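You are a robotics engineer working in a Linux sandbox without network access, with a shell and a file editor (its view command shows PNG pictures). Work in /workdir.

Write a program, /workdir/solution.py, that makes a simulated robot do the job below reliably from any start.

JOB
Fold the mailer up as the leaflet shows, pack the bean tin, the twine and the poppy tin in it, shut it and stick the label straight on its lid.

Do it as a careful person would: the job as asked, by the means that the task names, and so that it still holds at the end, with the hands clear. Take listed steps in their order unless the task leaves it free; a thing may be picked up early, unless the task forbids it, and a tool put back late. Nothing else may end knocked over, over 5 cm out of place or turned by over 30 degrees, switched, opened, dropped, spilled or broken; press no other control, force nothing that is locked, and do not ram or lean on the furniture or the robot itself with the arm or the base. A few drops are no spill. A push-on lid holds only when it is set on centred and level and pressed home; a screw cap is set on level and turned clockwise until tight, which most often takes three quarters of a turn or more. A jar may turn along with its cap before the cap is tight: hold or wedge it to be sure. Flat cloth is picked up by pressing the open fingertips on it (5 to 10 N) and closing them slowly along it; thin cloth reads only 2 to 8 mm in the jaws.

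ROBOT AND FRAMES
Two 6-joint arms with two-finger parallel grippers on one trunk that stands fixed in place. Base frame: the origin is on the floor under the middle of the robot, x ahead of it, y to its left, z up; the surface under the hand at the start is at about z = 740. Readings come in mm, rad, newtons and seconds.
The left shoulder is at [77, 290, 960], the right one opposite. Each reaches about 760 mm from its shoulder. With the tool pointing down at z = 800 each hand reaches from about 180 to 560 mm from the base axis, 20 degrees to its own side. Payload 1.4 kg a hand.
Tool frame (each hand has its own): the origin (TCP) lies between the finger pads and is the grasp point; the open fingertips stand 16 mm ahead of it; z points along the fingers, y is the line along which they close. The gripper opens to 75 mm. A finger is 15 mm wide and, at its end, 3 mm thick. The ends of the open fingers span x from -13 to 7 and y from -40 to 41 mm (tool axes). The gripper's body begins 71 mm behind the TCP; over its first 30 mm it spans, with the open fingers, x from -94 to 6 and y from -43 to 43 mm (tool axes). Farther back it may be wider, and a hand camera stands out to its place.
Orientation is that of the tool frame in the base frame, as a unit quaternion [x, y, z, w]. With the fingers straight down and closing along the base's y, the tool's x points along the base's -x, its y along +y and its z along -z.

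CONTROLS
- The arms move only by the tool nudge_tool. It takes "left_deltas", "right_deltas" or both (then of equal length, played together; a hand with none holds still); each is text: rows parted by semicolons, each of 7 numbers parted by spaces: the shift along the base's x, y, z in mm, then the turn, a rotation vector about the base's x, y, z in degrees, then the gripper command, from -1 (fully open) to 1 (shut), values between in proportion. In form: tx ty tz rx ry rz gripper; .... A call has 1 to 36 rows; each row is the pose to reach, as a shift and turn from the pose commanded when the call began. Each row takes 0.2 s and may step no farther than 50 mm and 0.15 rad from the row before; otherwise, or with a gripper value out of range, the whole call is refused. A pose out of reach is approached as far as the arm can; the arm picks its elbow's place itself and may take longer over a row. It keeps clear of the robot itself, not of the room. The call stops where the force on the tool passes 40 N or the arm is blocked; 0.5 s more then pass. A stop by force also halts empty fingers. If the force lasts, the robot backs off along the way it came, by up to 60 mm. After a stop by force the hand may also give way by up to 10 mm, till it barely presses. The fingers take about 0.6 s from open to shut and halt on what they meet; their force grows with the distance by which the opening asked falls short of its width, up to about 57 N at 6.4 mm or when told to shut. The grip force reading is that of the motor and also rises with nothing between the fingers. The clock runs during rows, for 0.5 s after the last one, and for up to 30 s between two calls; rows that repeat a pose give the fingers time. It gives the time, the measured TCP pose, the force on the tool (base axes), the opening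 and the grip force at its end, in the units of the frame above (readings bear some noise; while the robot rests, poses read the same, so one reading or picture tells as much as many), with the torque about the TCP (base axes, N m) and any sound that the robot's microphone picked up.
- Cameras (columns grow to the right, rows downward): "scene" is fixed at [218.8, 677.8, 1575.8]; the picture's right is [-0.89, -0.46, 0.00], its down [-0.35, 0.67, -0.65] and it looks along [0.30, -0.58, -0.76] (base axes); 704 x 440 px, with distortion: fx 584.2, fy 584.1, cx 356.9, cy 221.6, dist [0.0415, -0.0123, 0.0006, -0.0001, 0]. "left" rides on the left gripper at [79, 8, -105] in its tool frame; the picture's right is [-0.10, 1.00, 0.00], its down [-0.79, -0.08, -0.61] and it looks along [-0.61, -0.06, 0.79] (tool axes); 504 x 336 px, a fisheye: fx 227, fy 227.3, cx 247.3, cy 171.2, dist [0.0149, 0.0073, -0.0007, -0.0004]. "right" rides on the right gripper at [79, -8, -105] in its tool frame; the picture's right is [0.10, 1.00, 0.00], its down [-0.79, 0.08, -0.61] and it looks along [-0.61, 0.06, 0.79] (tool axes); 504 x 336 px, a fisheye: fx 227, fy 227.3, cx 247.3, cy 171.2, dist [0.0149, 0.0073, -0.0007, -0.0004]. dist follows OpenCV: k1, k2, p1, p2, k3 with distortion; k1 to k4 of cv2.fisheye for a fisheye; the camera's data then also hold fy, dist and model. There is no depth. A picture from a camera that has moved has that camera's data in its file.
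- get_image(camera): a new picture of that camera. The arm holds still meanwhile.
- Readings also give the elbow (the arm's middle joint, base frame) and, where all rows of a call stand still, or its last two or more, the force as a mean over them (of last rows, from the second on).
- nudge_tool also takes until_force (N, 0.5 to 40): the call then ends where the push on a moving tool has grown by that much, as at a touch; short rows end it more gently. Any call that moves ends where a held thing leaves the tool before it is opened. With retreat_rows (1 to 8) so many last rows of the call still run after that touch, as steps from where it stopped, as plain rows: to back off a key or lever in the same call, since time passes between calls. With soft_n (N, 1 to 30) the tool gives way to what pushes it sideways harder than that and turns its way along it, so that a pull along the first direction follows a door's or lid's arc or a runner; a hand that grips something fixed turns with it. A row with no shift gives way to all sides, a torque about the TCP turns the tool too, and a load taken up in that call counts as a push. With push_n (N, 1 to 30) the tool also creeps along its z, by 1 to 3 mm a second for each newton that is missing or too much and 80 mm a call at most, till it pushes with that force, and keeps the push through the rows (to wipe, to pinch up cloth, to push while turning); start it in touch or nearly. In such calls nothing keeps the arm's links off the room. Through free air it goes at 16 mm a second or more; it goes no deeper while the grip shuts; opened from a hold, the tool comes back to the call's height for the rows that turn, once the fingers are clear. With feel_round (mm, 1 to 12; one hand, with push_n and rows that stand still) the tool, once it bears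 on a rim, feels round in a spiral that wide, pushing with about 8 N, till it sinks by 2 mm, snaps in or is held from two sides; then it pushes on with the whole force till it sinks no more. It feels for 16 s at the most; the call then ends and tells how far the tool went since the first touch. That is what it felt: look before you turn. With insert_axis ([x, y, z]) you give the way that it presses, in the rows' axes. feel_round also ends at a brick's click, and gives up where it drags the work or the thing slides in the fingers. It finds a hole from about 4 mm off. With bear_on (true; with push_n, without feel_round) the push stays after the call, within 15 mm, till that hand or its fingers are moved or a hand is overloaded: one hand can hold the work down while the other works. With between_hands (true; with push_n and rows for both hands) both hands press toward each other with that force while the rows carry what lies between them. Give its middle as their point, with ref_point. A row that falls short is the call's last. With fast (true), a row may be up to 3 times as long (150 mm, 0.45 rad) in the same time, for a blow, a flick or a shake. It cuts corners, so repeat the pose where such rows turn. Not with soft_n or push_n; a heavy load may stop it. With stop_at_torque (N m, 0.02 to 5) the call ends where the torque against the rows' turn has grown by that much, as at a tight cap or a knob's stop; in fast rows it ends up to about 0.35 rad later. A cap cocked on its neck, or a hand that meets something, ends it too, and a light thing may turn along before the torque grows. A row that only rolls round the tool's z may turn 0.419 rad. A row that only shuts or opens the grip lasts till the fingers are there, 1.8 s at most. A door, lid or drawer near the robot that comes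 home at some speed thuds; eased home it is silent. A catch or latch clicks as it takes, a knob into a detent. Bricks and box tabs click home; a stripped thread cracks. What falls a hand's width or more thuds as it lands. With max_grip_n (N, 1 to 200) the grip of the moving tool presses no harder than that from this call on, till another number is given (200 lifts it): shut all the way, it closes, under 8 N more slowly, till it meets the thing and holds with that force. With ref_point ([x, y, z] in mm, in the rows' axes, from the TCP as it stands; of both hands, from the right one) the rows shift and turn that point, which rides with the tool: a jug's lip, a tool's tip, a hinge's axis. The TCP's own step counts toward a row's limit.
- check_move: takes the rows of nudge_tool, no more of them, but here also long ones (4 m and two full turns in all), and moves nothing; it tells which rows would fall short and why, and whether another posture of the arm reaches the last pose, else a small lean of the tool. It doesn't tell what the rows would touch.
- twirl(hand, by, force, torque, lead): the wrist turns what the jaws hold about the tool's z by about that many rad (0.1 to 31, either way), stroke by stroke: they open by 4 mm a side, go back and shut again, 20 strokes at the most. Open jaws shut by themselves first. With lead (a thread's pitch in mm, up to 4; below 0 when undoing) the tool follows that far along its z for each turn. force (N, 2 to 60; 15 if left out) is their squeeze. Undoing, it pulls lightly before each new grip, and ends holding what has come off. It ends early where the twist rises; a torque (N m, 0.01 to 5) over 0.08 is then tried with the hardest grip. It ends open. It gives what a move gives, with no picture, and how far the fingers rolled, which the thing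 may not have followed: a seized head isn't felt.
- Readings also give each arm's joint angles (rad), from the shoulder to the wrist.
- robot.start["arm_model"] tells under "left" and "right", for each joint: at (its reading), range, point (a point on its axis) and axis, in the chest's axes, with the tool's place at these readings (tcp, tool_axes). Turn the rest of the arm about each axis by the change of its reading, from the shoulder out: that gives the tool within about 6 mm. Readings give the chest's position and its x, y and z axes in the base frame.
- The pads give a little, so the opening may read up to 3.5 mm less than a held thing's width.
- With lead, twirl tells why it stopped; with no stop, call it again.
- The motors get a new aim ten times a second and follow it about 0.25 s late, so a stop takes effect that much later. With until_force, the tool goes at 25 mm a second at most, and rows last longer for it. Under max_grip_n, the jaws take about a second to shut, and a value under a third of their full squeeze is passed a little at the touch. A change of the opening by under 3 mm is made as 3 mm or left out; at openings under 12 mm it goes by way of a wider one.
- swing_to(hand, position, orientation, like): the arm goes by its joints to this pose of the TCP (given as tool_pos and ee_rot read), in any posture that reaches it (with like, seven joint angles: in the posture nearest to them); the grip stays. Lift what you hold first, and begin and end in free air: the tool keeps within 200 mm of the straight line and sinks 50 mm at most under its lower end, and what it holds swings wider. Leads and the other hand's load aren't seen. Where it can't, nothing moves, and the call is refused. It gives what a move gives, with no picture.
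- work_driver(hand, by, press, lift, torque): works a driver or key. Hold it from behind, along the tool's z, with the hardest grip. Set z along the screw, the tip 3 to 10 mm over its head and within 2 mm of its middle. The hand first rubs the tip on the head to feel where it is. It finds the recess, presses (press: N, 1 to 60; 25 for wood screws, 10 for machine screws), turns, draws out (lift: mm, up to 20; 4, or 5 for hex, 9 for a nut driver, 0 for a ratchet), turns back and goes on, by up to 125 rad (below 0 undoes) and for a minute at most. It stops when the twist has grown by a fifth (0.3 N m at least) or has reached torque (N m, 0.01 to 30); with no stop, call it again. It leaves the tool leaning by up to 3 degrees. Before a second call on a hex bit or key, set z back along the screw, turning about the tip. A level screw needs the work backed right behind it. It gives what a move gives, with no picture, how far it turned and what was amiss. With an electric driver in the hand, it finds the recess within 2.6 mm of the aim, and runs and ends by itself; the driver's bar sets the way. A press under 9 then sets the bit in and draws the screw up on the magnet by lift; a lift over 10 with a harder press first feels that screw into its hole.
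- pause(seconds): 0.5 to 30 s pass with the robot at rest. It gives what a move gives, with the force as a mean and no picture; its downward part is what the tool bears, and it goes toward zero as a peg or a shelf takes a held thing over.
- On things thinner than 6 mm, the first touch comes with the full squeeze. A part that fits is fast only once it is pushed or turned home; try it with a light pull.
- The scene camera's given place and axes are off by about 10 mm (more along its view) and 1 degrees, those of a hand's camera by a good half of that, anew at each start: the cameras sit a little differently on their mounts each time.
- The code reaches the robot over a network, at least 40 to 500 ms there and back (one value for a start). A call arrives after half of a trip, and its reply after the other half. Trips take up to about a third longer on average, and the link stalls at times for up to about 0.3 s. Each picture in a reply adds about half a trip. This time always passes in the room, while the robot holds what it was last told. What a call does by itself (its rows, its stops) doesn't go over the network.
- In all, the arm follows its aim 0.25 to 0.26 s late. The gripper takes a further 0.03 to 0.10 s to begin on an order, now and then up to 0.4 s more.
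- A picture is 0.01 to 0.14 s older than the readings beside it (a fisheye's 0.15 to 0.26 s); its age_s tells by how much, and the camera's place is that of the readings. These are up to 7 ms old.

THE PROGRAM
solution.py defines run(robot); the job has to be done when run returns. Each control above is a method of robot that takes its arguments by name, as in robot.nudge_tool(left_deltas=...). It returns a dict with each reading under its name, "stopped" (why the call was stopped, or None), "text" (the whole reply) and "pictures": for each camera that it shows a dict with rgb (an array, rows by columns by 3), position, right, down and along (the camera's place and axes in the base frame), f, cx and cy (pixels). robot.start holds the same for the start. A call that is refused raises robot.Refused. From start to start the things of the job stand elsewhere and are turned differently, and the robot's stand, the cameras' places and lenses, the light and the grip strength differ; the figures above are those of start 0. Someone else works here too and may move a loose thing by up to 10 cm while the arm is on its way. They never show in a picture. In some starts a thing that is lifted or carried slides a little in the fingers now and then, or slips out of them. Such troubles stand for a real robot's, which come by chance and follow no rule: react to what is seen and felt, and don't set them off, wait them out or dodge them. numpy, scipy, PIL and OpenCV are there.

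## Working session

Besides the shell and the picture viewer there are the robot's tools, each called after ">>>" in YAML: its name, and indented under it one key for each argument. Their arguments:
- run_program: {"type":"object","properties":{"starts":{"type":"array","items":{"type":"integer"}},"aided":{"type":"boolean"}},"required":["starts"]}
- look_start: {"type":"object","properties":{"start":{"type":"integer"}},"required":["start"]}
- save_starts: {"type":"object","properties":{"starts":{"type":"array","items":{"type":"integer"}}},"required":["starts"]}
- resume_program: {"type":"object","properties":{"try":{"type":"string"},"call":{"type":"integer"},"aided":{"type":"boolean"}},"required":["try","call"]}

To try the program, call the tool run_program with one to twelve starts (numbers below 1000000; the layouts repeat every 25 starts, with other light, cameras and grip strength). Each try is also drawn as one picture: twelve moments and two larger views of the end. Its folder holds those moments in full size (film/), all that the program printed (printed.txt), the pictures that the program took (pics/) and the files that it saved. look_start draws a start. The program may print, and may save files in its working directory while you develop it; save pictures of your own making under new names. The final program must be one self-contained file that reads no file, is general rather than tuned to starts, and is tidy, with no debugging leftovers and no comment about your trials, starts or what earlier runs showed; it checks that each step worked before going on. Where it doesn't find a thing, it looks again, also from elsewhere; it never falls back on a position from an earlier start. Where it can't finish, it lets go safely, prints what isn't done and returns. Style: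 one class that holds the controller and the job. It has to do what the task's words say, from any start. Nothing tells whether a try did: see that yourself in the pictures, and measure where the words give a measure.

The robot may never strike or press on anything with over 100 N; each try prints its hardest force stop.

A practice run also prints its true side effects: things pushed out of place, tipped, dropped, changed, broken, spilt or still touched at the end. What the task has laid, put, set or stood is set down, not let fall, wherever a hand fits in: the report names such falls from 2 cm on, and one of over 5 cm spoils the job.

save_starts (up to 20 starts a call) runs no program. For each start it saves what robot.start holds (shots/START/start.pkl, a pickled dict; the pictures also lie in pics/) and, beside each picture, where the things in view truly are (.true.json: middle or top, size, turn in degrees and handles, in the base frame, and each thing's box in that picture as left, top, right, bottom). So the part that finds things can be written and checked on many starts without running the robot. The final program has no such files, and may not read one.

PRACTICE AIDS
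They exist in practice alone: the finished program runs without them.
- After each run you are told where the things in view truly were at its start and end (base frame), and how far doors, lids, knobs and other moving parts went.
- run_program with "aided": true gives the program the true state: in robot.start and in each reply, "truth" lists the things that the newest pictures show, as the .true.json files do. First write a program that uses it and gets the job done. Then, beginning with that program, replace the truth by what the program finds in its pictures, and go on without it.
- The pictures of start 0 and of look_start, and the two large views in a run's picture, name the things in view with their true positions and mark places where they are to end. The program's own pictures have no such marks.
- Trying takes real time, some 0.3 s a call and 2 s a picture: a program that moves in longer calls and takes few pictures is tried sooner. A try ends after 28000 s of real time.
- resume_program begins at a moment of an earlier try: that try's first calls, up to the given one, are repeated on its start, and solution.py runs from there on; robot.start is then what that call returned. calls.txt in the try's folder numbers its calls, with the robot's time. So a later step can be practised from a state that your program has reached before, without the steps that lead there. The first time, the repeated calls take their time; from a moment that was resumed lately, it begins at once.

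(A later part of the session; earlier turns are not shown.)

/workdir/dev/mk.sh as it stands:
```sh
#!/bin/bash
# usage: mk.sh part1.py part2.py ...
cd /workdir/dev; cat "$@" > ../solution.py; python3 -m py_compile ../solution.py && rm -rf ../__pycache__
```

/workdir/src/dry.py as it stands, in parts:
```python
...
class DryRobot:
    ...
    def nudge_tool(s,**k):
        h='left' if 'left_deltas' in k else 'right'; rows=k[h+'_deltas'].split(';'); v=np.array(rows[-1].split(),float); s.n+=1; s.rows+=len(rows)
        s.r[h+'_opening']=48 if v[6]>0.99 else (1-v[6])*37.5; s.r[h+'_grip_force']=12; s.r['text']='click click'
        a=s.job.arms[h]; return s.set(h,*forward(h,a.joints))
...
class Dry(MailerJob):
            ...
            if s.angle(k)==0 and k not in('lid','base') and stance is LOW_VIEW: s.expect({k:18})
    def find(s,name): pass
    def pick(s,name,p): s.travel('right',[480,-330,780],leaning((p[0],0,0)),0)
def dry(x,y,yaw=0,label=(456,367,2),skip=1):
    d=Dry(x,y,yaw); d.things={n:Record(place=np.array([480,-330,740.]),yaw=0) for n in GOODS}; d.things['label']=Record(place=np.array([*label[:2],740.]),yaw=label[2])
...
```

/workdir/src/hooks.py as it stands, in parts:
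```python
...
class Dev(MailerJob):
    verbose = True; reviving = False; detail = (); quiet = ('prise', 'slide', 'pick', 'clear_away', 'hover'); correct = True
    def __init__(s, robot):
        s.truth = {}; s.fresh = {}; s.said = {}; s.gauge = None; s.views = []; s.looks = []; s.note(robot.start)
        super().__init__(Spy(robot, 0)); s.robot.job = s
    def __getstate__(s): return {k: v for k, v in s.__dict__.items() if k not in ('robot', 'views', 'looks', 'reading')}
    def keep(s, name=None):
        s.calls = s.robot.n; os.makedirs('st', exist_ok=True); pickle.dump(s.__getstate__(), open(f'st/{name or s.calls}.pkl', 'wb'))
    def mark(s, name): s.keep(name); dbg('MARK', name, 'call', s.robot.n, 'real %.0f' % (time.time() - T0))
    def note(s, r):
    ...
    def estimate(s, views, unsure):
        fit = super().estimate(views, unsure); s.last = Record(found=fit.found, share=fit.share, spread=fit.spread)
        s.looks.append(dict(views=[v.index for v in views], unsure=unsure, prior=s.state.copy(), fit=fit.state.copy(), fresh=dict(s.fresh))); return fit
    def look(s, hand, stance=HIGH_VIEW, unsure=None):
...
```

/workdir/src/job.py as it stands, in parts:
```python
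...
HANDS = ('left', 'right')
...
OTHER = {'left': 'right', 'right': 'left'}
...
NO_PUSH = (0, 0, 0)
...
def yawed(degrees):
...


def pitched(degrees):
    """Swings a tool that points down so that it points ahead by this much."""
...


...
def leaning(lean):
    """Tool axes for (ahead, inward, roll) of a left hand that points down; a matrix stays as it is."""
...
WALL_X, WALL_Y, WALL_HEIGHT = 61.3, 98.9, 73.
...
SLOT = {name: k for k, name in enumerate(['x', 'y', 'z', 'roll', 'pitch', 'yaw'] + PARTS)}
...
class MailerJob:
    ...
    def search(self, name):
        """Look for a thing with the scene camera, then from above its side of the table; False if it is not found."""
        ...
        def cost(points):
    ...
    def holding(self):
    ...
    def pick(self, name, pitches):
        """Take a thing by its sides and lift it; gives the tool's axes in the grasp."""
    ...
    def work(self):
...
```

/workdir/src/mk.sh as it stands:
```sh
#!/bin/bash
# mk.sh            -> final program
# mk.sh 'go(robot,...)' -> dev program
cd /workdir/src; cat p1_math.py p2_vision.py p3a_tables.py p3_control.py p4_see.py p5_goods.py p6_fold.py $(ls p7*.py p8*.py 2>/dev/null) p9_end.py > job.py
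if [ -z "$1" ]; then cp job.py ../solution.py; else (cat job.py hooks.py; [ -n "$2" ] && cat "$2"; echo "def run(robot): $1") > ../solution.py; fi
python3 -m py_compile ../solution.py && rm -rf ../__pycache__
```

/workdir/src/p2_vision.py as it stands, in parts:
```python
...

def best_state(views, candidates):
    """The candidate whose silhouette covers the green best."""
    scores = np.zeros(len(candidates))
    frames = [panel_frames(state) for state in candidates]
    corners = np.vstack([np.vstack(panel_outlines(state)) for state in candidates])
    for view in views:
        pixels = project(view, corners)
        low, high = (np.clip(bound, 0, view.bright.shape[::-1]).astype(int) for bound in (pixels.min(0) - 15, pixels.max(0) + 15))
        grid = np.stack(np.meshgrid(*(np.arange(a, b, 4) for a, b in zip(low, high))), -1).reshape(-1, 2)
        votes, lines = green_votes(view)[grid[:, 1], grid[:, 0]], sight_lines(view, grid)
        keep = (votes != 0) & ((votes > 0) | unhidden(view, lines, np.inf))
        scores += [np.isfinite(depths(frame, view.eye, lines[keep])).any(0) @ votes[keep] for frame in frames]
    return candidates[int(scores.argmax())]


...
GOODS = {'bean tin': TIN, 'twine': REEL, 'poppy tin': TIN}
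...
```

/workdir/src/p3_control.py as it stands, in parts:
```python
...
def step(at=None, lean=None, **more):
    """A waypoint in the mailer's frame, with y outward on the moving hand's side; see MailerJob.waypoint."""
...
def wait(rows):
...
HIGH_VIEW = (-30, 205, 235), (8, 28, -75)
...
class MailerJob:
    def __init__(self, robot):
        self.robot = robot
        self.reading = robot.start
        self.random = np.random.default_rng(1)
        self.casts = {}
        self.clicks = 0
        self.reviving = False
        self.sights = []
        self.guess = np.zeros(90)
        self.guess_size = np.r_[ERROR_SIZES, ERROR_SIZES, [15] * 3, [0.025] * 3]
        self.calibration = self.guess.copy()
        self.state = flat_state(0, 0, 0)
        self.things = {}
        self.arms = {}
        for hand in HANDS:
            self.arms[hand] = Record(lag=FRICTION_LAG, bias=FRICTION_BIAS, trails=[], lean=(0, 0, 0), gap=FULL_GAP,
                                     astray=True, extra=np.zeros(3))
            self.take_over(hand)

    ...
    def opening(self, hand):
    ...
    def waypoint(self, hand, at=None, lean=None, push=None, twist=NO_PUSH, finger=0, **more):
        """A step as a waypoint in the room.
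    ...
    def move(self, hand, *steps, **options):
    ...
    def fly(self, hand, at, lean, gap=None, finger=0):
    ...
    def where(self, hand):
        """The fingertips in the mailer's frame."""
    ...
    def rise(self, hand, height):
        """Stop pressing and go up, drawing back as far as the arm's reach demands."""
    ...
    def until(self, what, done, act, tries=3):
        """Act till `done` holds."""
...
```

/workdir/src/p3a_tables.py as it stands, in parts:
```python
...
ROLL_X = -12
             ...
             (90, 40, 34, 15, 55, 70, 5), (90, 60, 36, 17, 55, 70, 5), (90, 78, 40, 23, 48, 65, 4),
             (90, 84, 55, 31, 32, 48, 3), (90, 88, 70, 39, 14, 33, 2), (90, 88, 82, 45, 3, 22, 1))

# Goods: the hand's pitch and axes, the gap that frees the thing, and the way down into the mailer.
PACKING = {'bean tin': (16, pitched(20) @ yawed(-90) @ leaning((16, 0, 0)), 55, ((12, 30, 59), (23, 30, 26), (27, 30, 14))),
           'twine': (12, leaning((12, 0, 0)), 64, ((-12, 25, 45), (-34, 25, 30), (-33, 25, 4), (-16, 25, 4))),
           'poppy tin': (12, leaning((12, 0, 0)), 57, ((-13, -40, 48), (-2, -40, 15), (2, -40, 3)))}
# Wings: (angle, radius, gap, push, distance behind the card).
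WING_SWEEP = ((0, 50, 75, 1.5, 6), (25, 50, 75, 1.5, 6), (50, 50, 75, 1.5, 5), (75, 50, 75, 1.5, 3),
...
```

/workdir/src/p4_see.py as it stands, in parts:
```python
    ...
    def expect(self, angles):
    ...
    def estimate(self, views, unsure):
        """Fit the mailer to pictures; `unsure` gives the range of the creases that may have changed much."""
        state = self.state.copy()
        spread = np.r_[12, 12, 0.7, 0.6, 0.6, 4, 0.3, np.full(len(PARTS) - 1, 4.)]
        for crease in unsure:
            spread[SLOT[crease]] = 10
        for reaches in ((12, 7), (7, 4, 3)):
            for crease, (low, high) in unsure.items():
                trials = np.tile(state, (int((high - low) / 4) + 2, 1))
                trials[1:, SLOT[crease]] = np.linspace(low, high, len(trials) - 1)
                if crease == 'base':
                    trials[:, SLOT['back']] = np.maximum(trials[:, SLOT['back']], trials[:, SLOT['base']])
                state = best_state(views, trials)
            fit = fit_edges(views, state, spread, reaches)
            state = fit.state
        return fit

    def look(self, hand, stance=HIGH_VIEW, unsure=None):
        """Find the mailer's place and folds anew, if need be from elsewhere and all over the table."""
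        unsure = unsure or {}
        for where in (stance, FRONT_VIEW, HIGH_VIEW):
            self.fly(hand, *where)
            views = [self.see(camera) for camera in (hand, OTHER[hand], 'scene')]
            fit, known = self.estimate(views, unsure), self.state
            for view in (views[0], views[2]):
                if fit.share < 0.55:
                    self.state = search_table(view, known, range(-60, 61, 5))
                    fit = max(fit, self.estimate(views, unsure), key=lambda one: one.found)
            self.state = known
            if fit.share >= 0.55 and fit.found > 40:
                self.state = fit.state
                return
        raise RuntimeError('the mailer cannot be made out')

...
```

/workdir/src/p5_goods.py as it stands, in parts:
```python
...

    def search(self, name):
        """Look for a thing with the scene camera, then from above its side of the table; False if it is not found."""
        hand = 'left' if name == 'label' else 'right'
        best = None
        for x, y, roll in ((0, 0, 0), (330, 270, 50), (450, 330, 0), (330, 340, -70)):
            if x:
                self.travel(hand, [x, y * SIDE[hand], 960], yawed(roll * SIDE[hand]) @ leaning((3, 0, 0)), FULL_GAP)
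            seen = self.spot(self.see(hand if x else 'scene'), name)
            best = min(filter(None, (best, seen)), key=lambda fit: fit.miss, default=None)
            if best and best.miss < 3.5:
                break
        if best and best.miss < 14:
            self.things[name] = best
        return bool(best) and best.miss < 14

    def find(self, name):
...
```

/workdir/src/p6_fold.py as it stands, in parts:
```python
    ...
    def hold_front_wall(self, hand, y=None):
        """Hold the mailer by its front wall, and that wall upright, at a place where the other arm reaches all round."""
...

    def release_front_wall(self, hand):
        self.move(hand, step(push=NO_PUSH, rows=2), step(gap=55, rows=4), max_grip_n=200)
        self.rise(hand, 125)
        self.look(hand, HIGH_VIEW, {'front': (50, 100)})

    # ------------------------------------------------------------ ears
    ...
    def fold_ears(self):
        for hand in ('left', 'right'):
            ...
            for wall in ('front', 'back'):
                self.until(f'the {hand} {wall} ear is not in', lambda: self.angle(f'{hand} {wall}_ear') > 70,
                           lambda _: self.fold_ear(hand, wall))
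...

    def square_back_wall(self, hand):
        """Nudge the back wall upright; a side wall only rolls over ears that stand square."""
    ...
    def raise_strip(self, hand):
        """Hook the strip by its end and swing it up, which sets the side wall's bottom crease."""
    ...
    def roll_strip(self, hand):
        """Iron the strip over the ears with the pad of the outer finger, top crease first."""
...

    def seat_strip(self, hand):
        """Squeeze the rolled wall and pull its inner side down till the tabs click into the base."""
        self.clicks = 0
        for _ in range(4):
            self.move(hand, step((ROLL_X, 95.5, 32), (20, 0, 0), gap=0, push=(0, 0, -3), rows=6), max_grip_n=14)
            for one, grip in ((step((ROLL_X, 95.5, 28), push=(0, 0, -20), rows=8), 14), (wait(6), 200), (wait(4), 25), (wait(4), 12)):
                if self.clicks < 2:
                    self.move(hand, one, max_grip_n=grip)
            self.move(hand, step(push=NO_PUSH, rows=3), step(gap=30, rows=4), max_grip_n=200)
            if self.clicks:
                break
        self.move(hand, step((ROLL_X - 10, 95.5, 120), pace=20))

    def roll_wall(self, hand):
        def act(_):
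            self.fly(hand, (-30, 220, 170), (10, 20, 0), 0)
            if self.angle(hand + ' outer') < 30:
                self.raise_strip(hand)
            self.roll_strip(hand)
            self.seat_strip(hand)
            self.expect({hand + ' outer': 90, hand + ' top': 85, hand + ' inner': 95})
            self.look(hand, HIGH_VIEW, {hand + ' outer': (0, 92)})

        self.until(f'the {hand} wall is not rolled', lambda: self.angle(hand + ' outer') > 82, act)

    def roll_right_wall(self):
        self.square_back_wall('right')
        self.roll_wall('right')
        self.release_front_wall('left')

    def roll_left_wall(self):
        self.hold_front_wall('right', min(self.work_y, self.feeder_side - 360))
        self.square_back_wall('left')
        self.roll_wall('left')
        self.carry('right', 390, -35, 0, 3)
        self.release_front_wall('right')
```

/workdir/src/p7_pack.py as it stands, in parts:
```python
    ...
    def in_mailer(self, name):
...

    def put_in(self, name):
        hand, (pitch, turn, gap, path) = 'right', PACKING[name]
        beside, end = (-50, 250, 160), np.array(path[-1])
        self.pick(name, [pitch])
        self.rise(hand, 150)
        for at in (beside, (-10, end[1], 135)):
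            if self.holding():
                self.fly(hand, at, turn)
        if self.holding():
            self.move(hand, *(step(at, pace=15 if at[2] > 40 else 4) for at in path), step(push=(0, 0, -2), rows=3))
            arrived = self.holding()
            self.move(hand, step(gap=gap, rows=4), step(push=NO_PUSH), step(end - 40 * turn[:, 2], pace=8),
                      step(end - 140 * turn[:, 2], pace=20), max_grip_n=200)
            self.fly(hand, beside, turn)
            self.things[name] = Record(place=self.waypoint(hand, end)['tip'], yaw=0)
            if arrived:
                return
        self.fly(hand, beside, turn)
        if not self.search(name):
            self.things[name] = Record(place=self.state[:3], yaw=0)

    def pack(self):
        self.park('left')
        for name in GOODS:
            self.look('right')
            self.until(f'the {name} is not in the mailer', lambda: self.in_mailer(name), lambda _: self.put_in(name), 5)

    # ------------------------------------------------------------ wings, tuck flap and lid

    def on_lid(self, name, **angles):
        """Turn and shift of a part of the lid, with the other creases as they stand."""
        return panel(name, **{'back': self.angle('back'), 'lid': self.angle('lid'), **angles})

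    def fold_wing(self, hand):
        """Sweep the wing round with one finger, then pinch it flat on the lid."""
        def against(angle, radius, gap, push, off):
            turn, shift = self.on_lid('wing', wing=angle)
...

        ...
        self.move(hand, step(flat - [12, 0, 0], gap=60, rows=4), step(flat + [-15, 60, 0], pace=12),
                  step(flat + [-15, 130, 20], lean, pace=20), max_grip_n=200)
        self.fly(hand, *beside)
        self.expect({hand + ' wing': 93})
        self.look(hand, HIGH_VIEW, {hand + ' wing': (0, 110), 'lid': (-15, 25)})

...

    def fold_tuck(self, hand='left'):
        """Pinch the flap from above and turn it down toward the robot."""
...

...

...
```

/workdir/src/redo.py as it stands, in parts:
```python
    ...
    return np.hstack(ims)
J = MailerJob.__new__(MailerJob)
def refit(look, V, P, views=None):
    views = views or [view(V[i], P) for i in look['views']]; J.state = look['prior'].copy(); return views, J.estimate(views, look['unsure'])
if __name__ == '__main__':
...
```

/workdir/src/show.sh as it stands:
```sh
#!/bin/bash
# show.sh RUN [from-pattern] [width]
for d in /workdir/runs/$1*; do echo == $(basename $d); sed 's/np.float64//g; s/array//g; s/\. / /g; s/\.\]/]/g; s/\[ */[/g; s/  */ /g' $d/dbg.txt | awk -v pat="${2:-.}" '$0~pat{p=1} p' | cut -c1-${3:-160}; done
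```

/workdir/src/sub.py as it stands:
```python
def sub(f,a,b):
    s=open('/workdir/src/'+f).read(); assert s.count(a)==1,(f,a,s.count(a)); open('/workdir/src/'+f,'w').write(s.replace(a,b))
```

```bash
cd /workdir/src; python3 - <<'E'
from sub import sub
# vision: prior for hidden flaps, locked creases
sub('p2_vision.py', '''def best_state(views, candidates):
    """The candidate whose silhouette covers the green best."""
    scores = np.zeros(len(candidates))
''', '''def best_state(views, candidates, costs):
    """The candidate whose silhouette covers the green best, less its cost."""
    scores = -np.array(costs, float)
''')
sub('p4_see.py', """            spread[SLOT[crease]] = 10
""", """            spread[SLOT[crease]] = 10
        for crease, angle in self.locked.items():
            state[SLOT[crease]], spread[SLOT[crease]] = angle, 0.2
""")
sub('p4_see.py', """                state = best_state(views, trials)
""", """                often_hidden = crease.endswith(('ear', 'wing'))
                state = best_state(views, trials, 0.4 * often_hidden * np.abs(trials[:, SLOT[crease]] - self.angle(crease)))
""")
sub('p4_see.py', "        unsure = unsure or {}\n", "        unsure = {crease: span for crease, span in (unsure or {}).items() if crease not in self.locked}\n")
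sub('p3_control.py', "        self.things = {}\n", "        self.locked = {}\n        self.things = {}\n")
sub('hooks.py', "verbose = True; ", "verbose = True; locked = {}; ")
sub('redo.py', "J = MailerJob.__new__(MailerJob)", "J = MailerJob.__new__(MailerJob); J.locked = {}")
sub('hooks.py', "prior=s.state.copy(), fit", "locked=dict(s.locked), prior=s.state.copy(), fit")
sub('redo.py', "J.state = look['prior'].copy(); ", "J.state = look['prior'].copy(); J.locked = look.get('locked', {}); ")
# ears
sub('p6_fold.py', "lambda: self.angle(f'{hand} {wall}_ear') > 70", "lambda: self.angle(f'{hand} {wall}_ear') > 55")
sub('p6_fold.py', """    def release_front_wall(self, hand):""", """    def release_front_wall(self, hand, unsure=None):""")
sub('p6_fold.py', """        self.rise(hand, 125)
        self.look(hand, HIGH_VIEW, {'front': (50, 100)})
""", """        self.rise(hand, 125)
        self.look(hand, HIGH_VIEW, {'front': (50, 100), **(unsure or {})})
""")
s=open('p6_fold.py').read()
a=s.index("    def seat_strip(self"); b=s.index("    def roll_right_wall(self")
s=s[:a]+'''    def seat_strip(self, hand):
        """Squeeze the rolled wall and pull its inner side down; True once the tabs have clicked into the base.

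        Tabs that stand on the base jam there, so the hand tilts as it squeezes and lifts the inner side over it.
        """
        self.clicks = 0
        for _ in range(7):
            self.move(hand, step((ROLL_X, 95.5, 32), (20, 3, 0), push=(0, 0, -2), rows=3), step(gap=0, rows=3), max_grip_n=14)
            if self.opening(hand) > 12:
                self.move(hand, step((ROLL_X, 96, 34), (20, 13, 0), push=NO_PUSH, rows=6), wait(2), max_grip_n=35)
            if self.opening(hand) < 15:
                for one, grip in ((step((ROLL_X, 95.5, 28), (20, 0, 0), push=(0, 0, -20), rows=8), 14), (wait(5), 200), (wait(5), 12)):
                    if self.clicks < 2:
                        self.move(hand, one, max_grip_n=grip)
            self.move(hand, step(push=NO_PUSH, rows=2), step(gap=30, rows=3), max_grip_n=200)
            if self.clicks:
                break
        self.move(hand, step((ROLL_X - 10, 95.5, 120), pace=20))
        return self.clicks > 0

    def roll_wall(self, hand):
        def act(_):
            self.square_back_wall(hand)
            self.fly(hand, (-30, 220, 170), (10, 20, 0), 0)
            if self.angle(hand + ' outer') < 30:
                self.raise_strip(hand)
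            self.roll_strip(hand)
            rolled = {f'{hand} {crease}': angle for crease, angle in ROLLED.items()}
            if self.seat_strip(hand):
                self.locked = {**self.locked, **rolled}
            else:
                self.expect(rolled)
                self.look(hand, HIGH_VIEW, {hand + ' outer': (30, 92), hand + ' inner': (20, 110), hand + ' top': (0, 95)})

        self.until(f'the {hand} wall is not rolled', lambda: hand + ' outer' in self.locked, act)

'''+s[b:]
open('p6_fold.py','w').write(s)
sub('p6_fold.py', "        self.square_back_wall('right')\n        self.roll_wall('right')\n", "        self.roll_wall('right')\n        self.fly('right', *HIGH_VIEW)\n")
sub('p6_fold.py', "        self.square_back_wall('left')\n        self.roll_wall('left')\n", "        self.roll_wall('left')\n        self.locked = {**self.locked, 'front': 90, 'back': 89.5}\n        self.fly('left', *HIGH_VIEW)\n")
sub('p3a_tables.py', "(90, 88, 70, 39, 14, 33, 2), (90, 88, 82, 45, 3, 22, 1))\n", "(90, 88, 70, 39, 14, 33, 2), (90, 88, 82, 45, 5, 26, 1))\nROLLED = {'outer': 89.7, 'top': 82, 'inner': 98, 'front_ear': 89.6, 'back_ear': 89.6}\n")
s=open('p3a_tables.py').read()
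a=s.index("PACKING = "); b=s.index("# Wings:")
s=s[:a]+'''PACKING = {'bean tin': (16, pitched(20) @ yawed(-90) @ leaning((16, 0, 0)), 55, ((12, 32, 57), (23, 32, 26), (27, 32, 14))),
           'twine': (15, leaning((15, 0, 0)), 64, ((-18, 28, 55), (-31, 28, 30), (-30, 28, 4), (-19, 28, 4))),
           'poppy tin': (20, leaning((20, 0, 0)), 57, ((-13, -42, 55), (-10, -42, 15), (-9, -42, 3)))}
'''+s[b:]
open('p3a_tables.py','w').write(s)
s=open('p7_pack.py').read()
a=s.index("    def put_in(self"); b=s.index("    # ------------------------------------------------------------ wings")
s=s[:a]+'''    def put_in(self, name):
        """Set a thing down in its place in the mailer; if it is lost on the way, find where it lies."""
        hand, (pitch, turn, gap, path) = 'right', PACKING[name]
        beside, first, last = (-55, 210, 120), np.array(path[0]), np.array(path[-1])

        def past_the_rim():
            return not self.holding() or np.linalg.norm(self.where(hand) - first) < 11

        def enter(attempt):
            if attempt:
                self.move(hand, step((-25, first[1], 115), pace=15))
            self.fly(hand, beside, turn)
            if self.holding():
                self.look('left')
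            if self.holding():
                self.fly(hand, (-25, first[1], 115), turn)
                self.move(hand, step((*first[:2], 95), pace=12), step(first, pace=8), wait(2))

        self.pick(name, [pitch])
        self.rise(hand, 110)
        self.until(f'the {name} does not go into the mailer', past_the_rim, enter)
        if self.holding():
            self.move(hand, *(step(at, pace=5) for at in path[1:]), step(push=(0, 0, -2), rows=3))
        inside = abs(self.where(hand)[1]) < WALL_Y
        if inside:
            self.move(hand, step(gap=gap, rows=4), step(push=NO_PUSH), step(self.where(hand) - 40 * turn[:, 2], pace=8),
                      step(last - 135 * turn[:, 2], pace=20), max_grip_n=200)
            self.fly(hand, beside, turn)
        self.things[name] = Record(place=self.waypoint(hand, last)['tip'], yaw=0)
        self.search(name, 1 if inside else 4)

    def pack(self):
        for name in GOODS:
            self.until(f'the {name} is not in the mailer', lambda: self.in_mailer(name), lambda _: self.put_in(name), 5)

'''+s[b:]
a=s.index("        self.fly(hand, *beside)\n        self.expect({hand + ' wing'"); b=s.index("    def fold_tuck(self")
s=s[:a]+'''        self.fly(hand, *HIGH_VIEW)
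        self.expect({hand + ' wing': 93})

    def fold_wings(self):
        def act(hand):
            self.hold_front_wall(OTHER[hand], -35)
            self.fold_wing(hand)
            self.release_front_wall(OTHER[hand], {hand + ' wing': (0, 110), 'lid': (-15, 25)})

        self.look('right')
        for hand in ('right', 'left'):
            self.until(f'the {hand} wing is not in', lambda: self.angle(hand + ' wing') > 76, lambda _: act(hand))

'''+s[b:]
s=s.replace("""                  step(flat + [-15, 130, 20], lean, pace=20), max_grip_n=200)
""","""                  step(flat + [-15, 130, 20], lean, pace=20), step(*beside, pace=30), max_grip_n=200)
""")
open('p7_pack.py','w').write(s)
E
cat p8_label.py
```

```text
    # ------------------------------------------------------------ the label

    def label_grip(self, corner, roll, pitch):
        """Fingertips and tool axes for pinching the left (1) or right (-1) corner of the label's free edge."""
        label = self.things['label']
        frame = yawed(label.yaw)
        return label.place + frame @ (CORNER * [1, corner, 1]) + (FEEDER_HEIGHT + 1) * UP, frame @ pitched(pitch) @ leaning((0, 0, roll))

    def plan_label_grip(self):
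        """The corner, roll and pitch that the left arm has most room for."""
        def merit(choice):
            (corner, roll, pitch), frame = choice, yawed(self.things['label'].yaw)
            tip, turn = self.label_grip(*choice)
            places = [tip + frame @ offset - turn @ TIP for offset in ((-22, 0, 4), (0, 0, 0), (0, -40 * corner, 110))]
            room = min(inverse('left', place, turn)[1] - (clear_of_trunk(place, turn)[0] - place)[0] / 50 for place in places)
            return min(room, 0.2) - (62 - pitch) / 200 + 0.01 * corner - roll / 3000

        return max(((corner, roll, pitch) for corner in (1, -1) for roll in (-90, 90) for pitch in (62, 54, 46, 38)), key=merit)

    def turn_mailer(self, x, y, yaw):
        """Slide the shut mailer about with two fingertips on its lid."""
        def there():
            return np.hypot(self.angle('x') - x, self.angle('y') - y) < 22 and abs(wrapped(self.angle('yaw') - yaw)) < 10

        def slide(_):
            self.fly('right', (0, 0, 130), (8, 12, 0), 66)
            self.move('right', step((0, 0, 86)), step((0, 0, 74), pace=4), step(push=(0, 0, -7), rows=3))
            self.carry('right', x, y, yaw, 7)
            self.rise('right', 140)
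            self.look('right')

        self.until('the shut mailer cannot be turned', there, slide, 4)

    def peel_label(self, corner, roll, pitch):
        """Pinch a corner and peel it up and inward."""
        hand, frame = 'left', yawed(self.things['label'].yaw)
        tip, turn = self.label_grip(corner, roll, pitch)
        self.travel(hand, tip + frame @ [-10, 0, 110], turn, 30)
        self.glide(hand, dict(tip=tip + frame @ [-26, 0, 50], pace=15), dict(tip=tip + frame @ [-24, 0, 3], pace=8), dict(rows=2))
        tip = tip - 0.5 * (self.pose(hand)[0] - self.arms[hand].goal[0])
        self.glide(hand, dict(tip=tip, pace=4), dict(rows=2), dict(gap=0, rows=6), max_grip_n=30)
        tip = self.pose(hand)[0]
        self.glide(hand, *(one for up, inward in PEEL for one in (dict(tip=tip + frame @ [3, -inward * corner, up], pace=5), dict(rows=3))))

    def lay_label(self, corner, roll):
        """Touch the far edge down first and lower the held one; the other hand pins the label while the fingers draw out."""
        def arc(angle):
            return np.array([46 - 77 * np.cos(np.radians(angle)), CORNER[1] * corner, 77 + 77 * np.sin(np.radians(angle))])

        self.fly('left', arc(45) + 30 * UP, pitched(62) @ leaning((0, 0, roll)))
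        self.move('left', *(one for angle in (45, 38, 30, 22, 15, 8, 3) for one in (step(arc(angle), pace=4), wait(3))))
        self.fly('right', (12, 22, 125), (5, 30, -30), 0)
        self.move('right', step((12, 22, 86)), step((12, 22, 76), pace=4))
        self.bear_down('right', 10)
        self.move('left', step(arc(3), gap=14, finger=-7 * np.sign(-roll), rows=4), max_grip_n=200)
        self.move('left', *(one for back in (6, 12, 20, 30, 42) for one in (
            step(arc(3) - [back, 0, 0], finger=-7 * np.sign(-roll), pace=4), wait(3))), step(arc(3) + [-42, 15, 60]))
        self.move('right', step(push=NO_PUSH, rows=2), step((12, 22, 100)))

    def press_label(self):
        for x in (30, 0, -30):
            self.move('right', *(one for y in (44, 22, 0, -22, -44) for one in (
                step((x, y, 86), (5, 15, -30), pace=15), step((x, y, 74)), step(push=(0, 0, -5), rows=2),
                step((x, y, 86), push=NO_PUSH, rows=2))))
        self.rise('right', 160)

    def stick_label(self):
        self.go_aside('left')
        self.find('label')
        corner, roll, pitch = self.plan_label_grip()
        self.park('left')
        self.look('right')
        self.turn_mailer(415, -25, 0 if roll < 0 else -45)
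        self.peel_label(corner, roll, pitch)
        self.lay_label(corner, roll)
        self.park('left')
        self.press_label()
        self.look('right')
```

```bash
cd /workdir/src; python3 - <<'E'
from sub import sub
sub('p7_pack.py', """        inside = abs(self.where(hand)[1]) < WALL_Y
        if inside:
""", """        arrived, over_it = self.holding(), np.all(np.abs(self.where(hand)[:2]) < (WALL_X, WALL_Y))
        if over_it:
""")
sub('p7_pack.py', """        self.things[name] = Record(place=self.waypoint(hand, last)['tip'], yaw=0)
        self.search(name, 1 if inside else 4)
""", """            self.things[name] = Record(place=self.waypoint(hand, last)['tip'], yaw=0)
        if not arrived and not self.search(name, 6 if over_it else 14) and not over_it:
            raise RuntimeError(f'the {name} is lost')
""")
sub('p5_goods.py', "def search(self, name):", "def search(self, name, tolerance=14):")
sub('p5_goods.py', """        if best and best.miss < 14:
            self.things[name] = best
        return bool(best) and best.miss < 14
""", """        if best is None or best.miss > tolerance:
            return False
        self.things[name] = best
        return True
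""")
sub('dry.py', "s.r['text']='click click'", "s.r['text']='click click'")
sub('dry.py', "    def find(s,name): pass\n", "    def find(s,name): pass\n    def search(s,*a): return True\n")
E
cat > x3.py <<'E'
def late(d):
    if not d.locked: d.locked = {'front': 90, 'back': 89.5, **{f'{h} {c}': a for h in HANDS for c, a in ROLLED.items()}}
    d.detail = ('fold_tuck', 'swing_lid_shut', 'peel_label', 'lay_label', 'put_in', 'enter')
    d.work()
E
./mk.sh; python3 dry.py 2>&1 | head -4;  ./mk.sh "go(robot,'078_start5/roll_left_wall',first='pack',extra=late,limit=2400)" x3.py
```

```text
(346, -40, 0) 280 2854 prise r trunk 5; rise l j4 0; fold_tuck l tilt 5; fold_tuck l span 0; swing_lid_shut l tilt 3; swing_lid_shut l span 0
(380, 0, 0) 277 2850 prise r tilt 1; prise r j4 0; hold_down l j4 0; rise l tilt 1; fold_tuck l tilt 5; fold_tuck l span 0; swing_lid_shut l tilt 3; swing_lid_shut l span 0
(380, -60, 3) 274 2839 hold_down l tilt 4; rise l j4 0; fold_tuck l tilt 5; fold_tuck l span 0; swing_lid_shut l tilt 3; swing_lid_shut l span 0
(400, -30, 3) 280 2865 prise r tilt 3; prise r span 0; prise r j4 0; hold_down l tilt 4; rise l j4 0; reach_behind_lid r span 0; reach_behind_lid r tilt 1; fold_back_wall r span 0; fold_tuck l tilt 5; fold_tuck l span 0; swing_lid_shut l tilt 3; swing_lid_shut l span 0
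```

>>> resume_program:
  try: "078_start5"
  call: 491
  aided: true

```text
start 5: the program ran to its end; ended at 1549 s after 177 calls; force stops 0; side effects: none; picture: runs/079_start5/film.png
truly, at the start (base frame, mm): mailer middle [338.0, 90.0, 741.0], turned -72.0 degrees; bean tin middle [409.0, -267.0, 748.0], turned -84.0 degrees; mailer inside top [342.0, 91.0, 743.0], turned -72.0 degrees; twine middle [505.0, -284.0, 749.0], turned -120.0 degrees; poppy tin middle [306.0, -339.0, 748.0], turned 155.0 degrees; label middle [563.0, 354.0, 815.0], turned -117.0 degrees; mailer right inner wall middle [404.0, -114.0, 741.0], turned to 0.0 degrees (shut 90.0, open 0.0); mailer front wall middle [245.0, 59.0, 741.0], turned to 0.0 degrees (shut 90.0, open 0.0); mailer right wall top middle [392.0, -77.0, 741.0], turned to 0.0 degrees (shut 90.0, open 0.0); mailer left outer wall middle [296.0, 218.0, 741.0], turned to 0.0 degrees (shut 90.0, open 0.0); mailer back wall middle [431.0, 120.0, 741.0], turned to -0.0 degrees (shut 90.0, open 0.0); mailer left front ear middle [208.0, 176.0, 741.0], turned to -0.0 degrees (shut 90.0, open 0.0); mailer right outer wall middle [380.0, -39.0, 741.0], turned to 0.0 degrees (shut 90.0, open 0.0); mailer right front ear middle [284.0, -57.0, 741.0], turned to -0.0 degrees (shut 90.0, open 0.0); mailer left back ear middle [392.0, 236.0, 741.0], turned to 0.0 degrees (shut 90.0, open 0.0); mailer left wall top middle [284.0, 256.0, 741.0], turned to 0.0 degrees (shut 90.0, open 0.0)
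truly, at the end (base frame, mm): twine middle [367.0, -52.0, 752.0], turned -122.0 degrees; label middle [563.0, 354.0, 815.0], turned -117.0 degrees; mailer right wall top middle [384.0, -121.0, 815.0], turned to 80.8 degrees (shut 90.0, open 0.0); mailer right lid wing middle [382.0, -111.0, 795.0], turned to 93.8 degrees (shut 90.0, open 0.0); mailer tuck flap middle [332.0, -22.0, 796.0], turned to 96.6 degrees (shut 90.0, open 0.0); mailer right outer wall middle [384.0, -124.0, 778.0], turned to 89.7 degrees (shut 90.0, open 0.0); mailer lid middle [391.0, -26.0, 822.0], turned to 82.1 degrees (shut 90.0, open 0.0); mailer front wall middle [328.0, -22.0, 778.0], turned to 89.4 degrees (shut 90.0, open 0.0); mailer left wall top middle [396.0, 69.0, 815.0], turned to 82.6 degrees (shut 90.0, open 0.0); mailer left lid wing middle [393.0, 59.0, 795.0], turned to 93.8 degrees (shut 90.0, open 0.0); mailer left outer wall middle [397.0, 72.0, 778.0], turned to 89.7 degrees (shut 90.0, open 0.0); scrap tray middle [475.0, 590.0, 752.0], turned -90.0 degrees; new foam ring middle [315.0, 700.0, 754.0], turned 0.0 degrees; label feeder middle [597.0, 338.0, 777.0], turned -117.0 degrees
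truly, parts that move: mailer right inner wall turns from 90 (shut) to 0 (open) degrees: 0 at the start, 0 to 110.1 on the way, 98.6 at the end; mailer front wall turns from 90 (shut) to 0 (open) degrees: 0 at the start, 0 to 126.5 on the way, 89.4 at the end; mailer right wall top turns from 90 (shut) to 0 (open) degrees: 0 at the start, -0.1 to 97.2 on the way, 80.8 at the end; mailer left outer wall turns from 90 (shut) to 0 (open) degrees: 0 at the start, -0.9 to 89.9 on the way, 89.7 at the end; mailer back wall turns from 90 (shut) to 0 (open) degrees: -0 at the start, -0 to 151.2 on the way, 91 at the end; mailer left front ear turns from 90 (shut) to 0 (open) degrees: -0 at the start, -0.1 to 156.6 on the way, 89.6 at the end; mailer right outer wall turns from 90 (shut) to 0 (open) degrees: 0 at the start, 0 to 90.3 on the way, 89.7 at the end; mailer right front ear turns from 90 (shut) to 0 (open) degrees: -0 at the start, -0 to 156.2 on the way, 89.6 at the end
Stopped: the shut mailer cannot be turned. Not done: the label.
```

```bash
cd /workdir; src/show.sh 079 . 170
```

```text
== 079_start5
493 spot bean tin right (([569 , -281.5]), 1, (0.7)) err (([0.3, -0.1]), 1)
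498 enter r [-56 209 121] err [-1 -1 1] op 47 
502 LOOK l 532 0.81 | off: | 
503 enter r [-29 28 112] err [-4 -4 -3] op 47 
504 enter r [9 30 55] err [-3 -2 -2] op 47 
505 put_in r [23 31 13] err [-4 -1 -1] op 47 
506 put_in r [-14 64 140] err [3 -5 4] op 56 
507 put_in r [-53 207 122] err [2 -3 2] op 56 
509 spot twine right (([490.6, -356.1]), 49, (0.5)) err (([0.5, -0.4]), -12)
514 enter r [-55 210 122] err [0 0 2] op 53 
518 LOOK l 609 0.90 | off: | 
519 enter r [-28 27 113] err [-3 -1 -2] op 53 
520 enter r [-17 29 54] err [1 1 -1] op 53 
521 put_in r [-21 28 5] err [-2 0 1] op 53 
522 put_in r [-50 24 138] err [3 -4 4] op 64 
523 put_in r [-53 210 125] err [2 -0 5] op 64 
525 spot poppy tin right (([568.6, -352.1]), 1, (0.9)) err (([1.5, 1.2]), 1)
530 enter r [-56 212 122] err [-1 2 2] op 47 
534 LOOK l 609 0.92 | off: | 
535 enter r [-27 -44 116] err [-2 -2 1] op 47 
536 enter r [-15 -43 54] err [-2 -1 -1] op 47 
537 put_in r [-10 -42 5] err [-1 0 2] op 47 y=-32
538 put_in r [-54 -45 132] err [2 -3 2] op 57 y=-28
539 put_in r [-55 208 124] err [0 -2 4] op 57 
MARK pack call 539 real 134
543 LOOK r 655 0.87 | off: x-2 | 
546 hold_front_wall l [-61 53 47] err [0 -2 -1] op 3 x=394 yaw=-2
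551 LOOK r 445 0.84 front=90 | off: x-3 | 
555 fold_wing r [57 54 128] err [-0 -1 -1] op 50 Rwing=135 lid=-2
556 fold_wing r [61 51 128] err [2 1 -1] op 7 Rwing=172 lid=0
557 fold_wing r [1 246 165] err [1 -4 5] op 60 back=90
560 rise l [-53 49 125] err [6 -4 2] op 56 Rwing=94
564 LOOK l 695 0.89 front=90 Rwing=95 lid=1 | off: x-2 y+2 | 
567 hold_front_wall r [-62 53 46] err [-1 -2 -2] op 2 x=390
572 LOOK l 366 0.84 front=90 | off: x-2 | 
576 fold_wing l [61 55 129] err [4 1 1] op 50 Lwing=135 lid=-3
577 fold_wing l [61 51 128] err [2 1 -1] op 7 Lwing=172 lid=1
578 fold_wing l [3 249 165] err [3 -1 5] op 60 lid=-1
579 fold_wing l [-28 206 242] err [2 1 7] op 60 
581 rise r [-54 49 127] err [4 -4 3] op 56 Lwing=94
585 LOOK r 676 0.89 front=90 Lwing=91 lid=1 | off: Lwing-3 x-2 | 
MARK fold_wings call 585 real 380
590 LOOK l 581 0.89 | off: x-2 | 
591 fold_tuck l [-19 222 293] err [1 2 3] op 45 
592 fold_tuck l [61 15 218] err [-1 -0 -5] op 3 tuck=4 lid=1
594 fold_tuck l [63 14 188] err [0 -1 -2] op 3 tuck=94 y=-30 tilt=8
595 fold_tuck l [-12 59 258] err [4 -2 13] op 46 tuck=52 tilt=0
599 LOOK l 532 0.85 tuck=49 lid=3 | off: tuck-3 | 
600 swing_lid_shut l [-31 117 278] err [-1 -3 -2] op 64 
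601 swing_lid_shut l [59 -14 230] err [-2 0 -1] op 64 
602 swing_lid_shut l [55 -12 220] err [2 2 -2] op 64 tuck=57 lid=5
603 swing_lid_shut l [38 -12 199] err [0 2 5] op 61 tuck=84 lid=9
604 swing_lid_shut l [37 -12 192] err [3 2 10] op 54 tuck=99
605 swing_lid_shut l [33 -12 183] err [2 2 11] op 44 tuck=113
606 swing_lid_shut l [36 -15 159] err [1 -1 -1] op 33 tuck=142 lid=7 yaw=-4
607 swing_lid_shut l [36 -15 159] err [1 -1 -1] op 33 
608 swing_lid_shut l [20 -15 158] err [-5 -1 -14] op 44 tuck=131 lid=9 tilt=2
609 swing_lid_shut l [-4 -12 146] err [7 2 4] op 44 lid=22 x=380 y=-26 tilt=0
610 swing_lid_shut l [-13 -13 139] err [6 1 9] op 44 lid=29
611 swing_lid_shut l [-23 -14 122] err [1 0 6] op 44 lid=41
612 swing_lid_shut l [-30 -15 102] err [-2 -1 -3] op 44 lid=56
613 swing_lid_shut l [-34 -14 91] err [-2 -0 -5] op 44 lid=65
614 swing_lid_shut l [-40 -16 96] err [5 -2 2] op 60 tuck=109 lid=61 y=-28
615 swing_lid_shut l [-45 -16 100] err [12 -2 5] op 75 tuck=106
616 swing_lid_shut l [-50 -16 91] err [12 -2 4] op 75 tuck=104 lid=71
617 swing_lid_shut l [-53 -15 78] err [12 -1 2] op 75 lid=84 tuck=95
618 swing_lid_shut l [-56 -15 71] err [10 -1 -3] op 75 lid=91 tuck=88
619 swing_lid_shut l [-57 -13 69] err [8 1 -4] op 75 F [2 -1 14] 
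620 swing_lid_shut l [-45 -19 128] err [2 -5 3] op 75 
625 LOOK l 715 0.90 lid=88 tuck=90 | off: lid-4 x-2 y+2 | 
MARK shut call 625 real 542
627 spot label scene (([553.7, 355.7]), -27, (0.6)) err (([-0.1, -0.9]), 0)
632 LOOK r 752 0.89 | off: | 
635 carry r [20 10 76] err [-17 16 2] op 67 F [-5 7 12] 
636 rise r [2 -6 142] err [2 -6 3] op 66 lid=82
640 LOOK r 603 0.83 | off: | tuck=96
643 carry r [19 11 75] err [-21 15 1] op 67 F [-6 7 12] lid=92 tuck=88
644 rise r [3 -5 143] err [3 -5 5] op 66 lid=82 tuck=97
648 LOOK r 610 0.83 | off: | 
651 carry r [19 11 75] err [-20 15 1] op 67 F [-6 7 14] lid=92 tuck=88
652 rise r [2 -6 143] err [2 -6 4] op 66 lid=82 tuck=96
656 LOOK r 614 0.84 | off: | 
659 carry r [20 11 76] err [-19 13 2] op 67 F [-5 5 14] lid=92 tuck=88
660 rise r [1 -6 144] err [1 -6 5] op 66 lid=82 tuck=97
664 LOOK r 605 0.82 | off: | 
END 668 real 652
```

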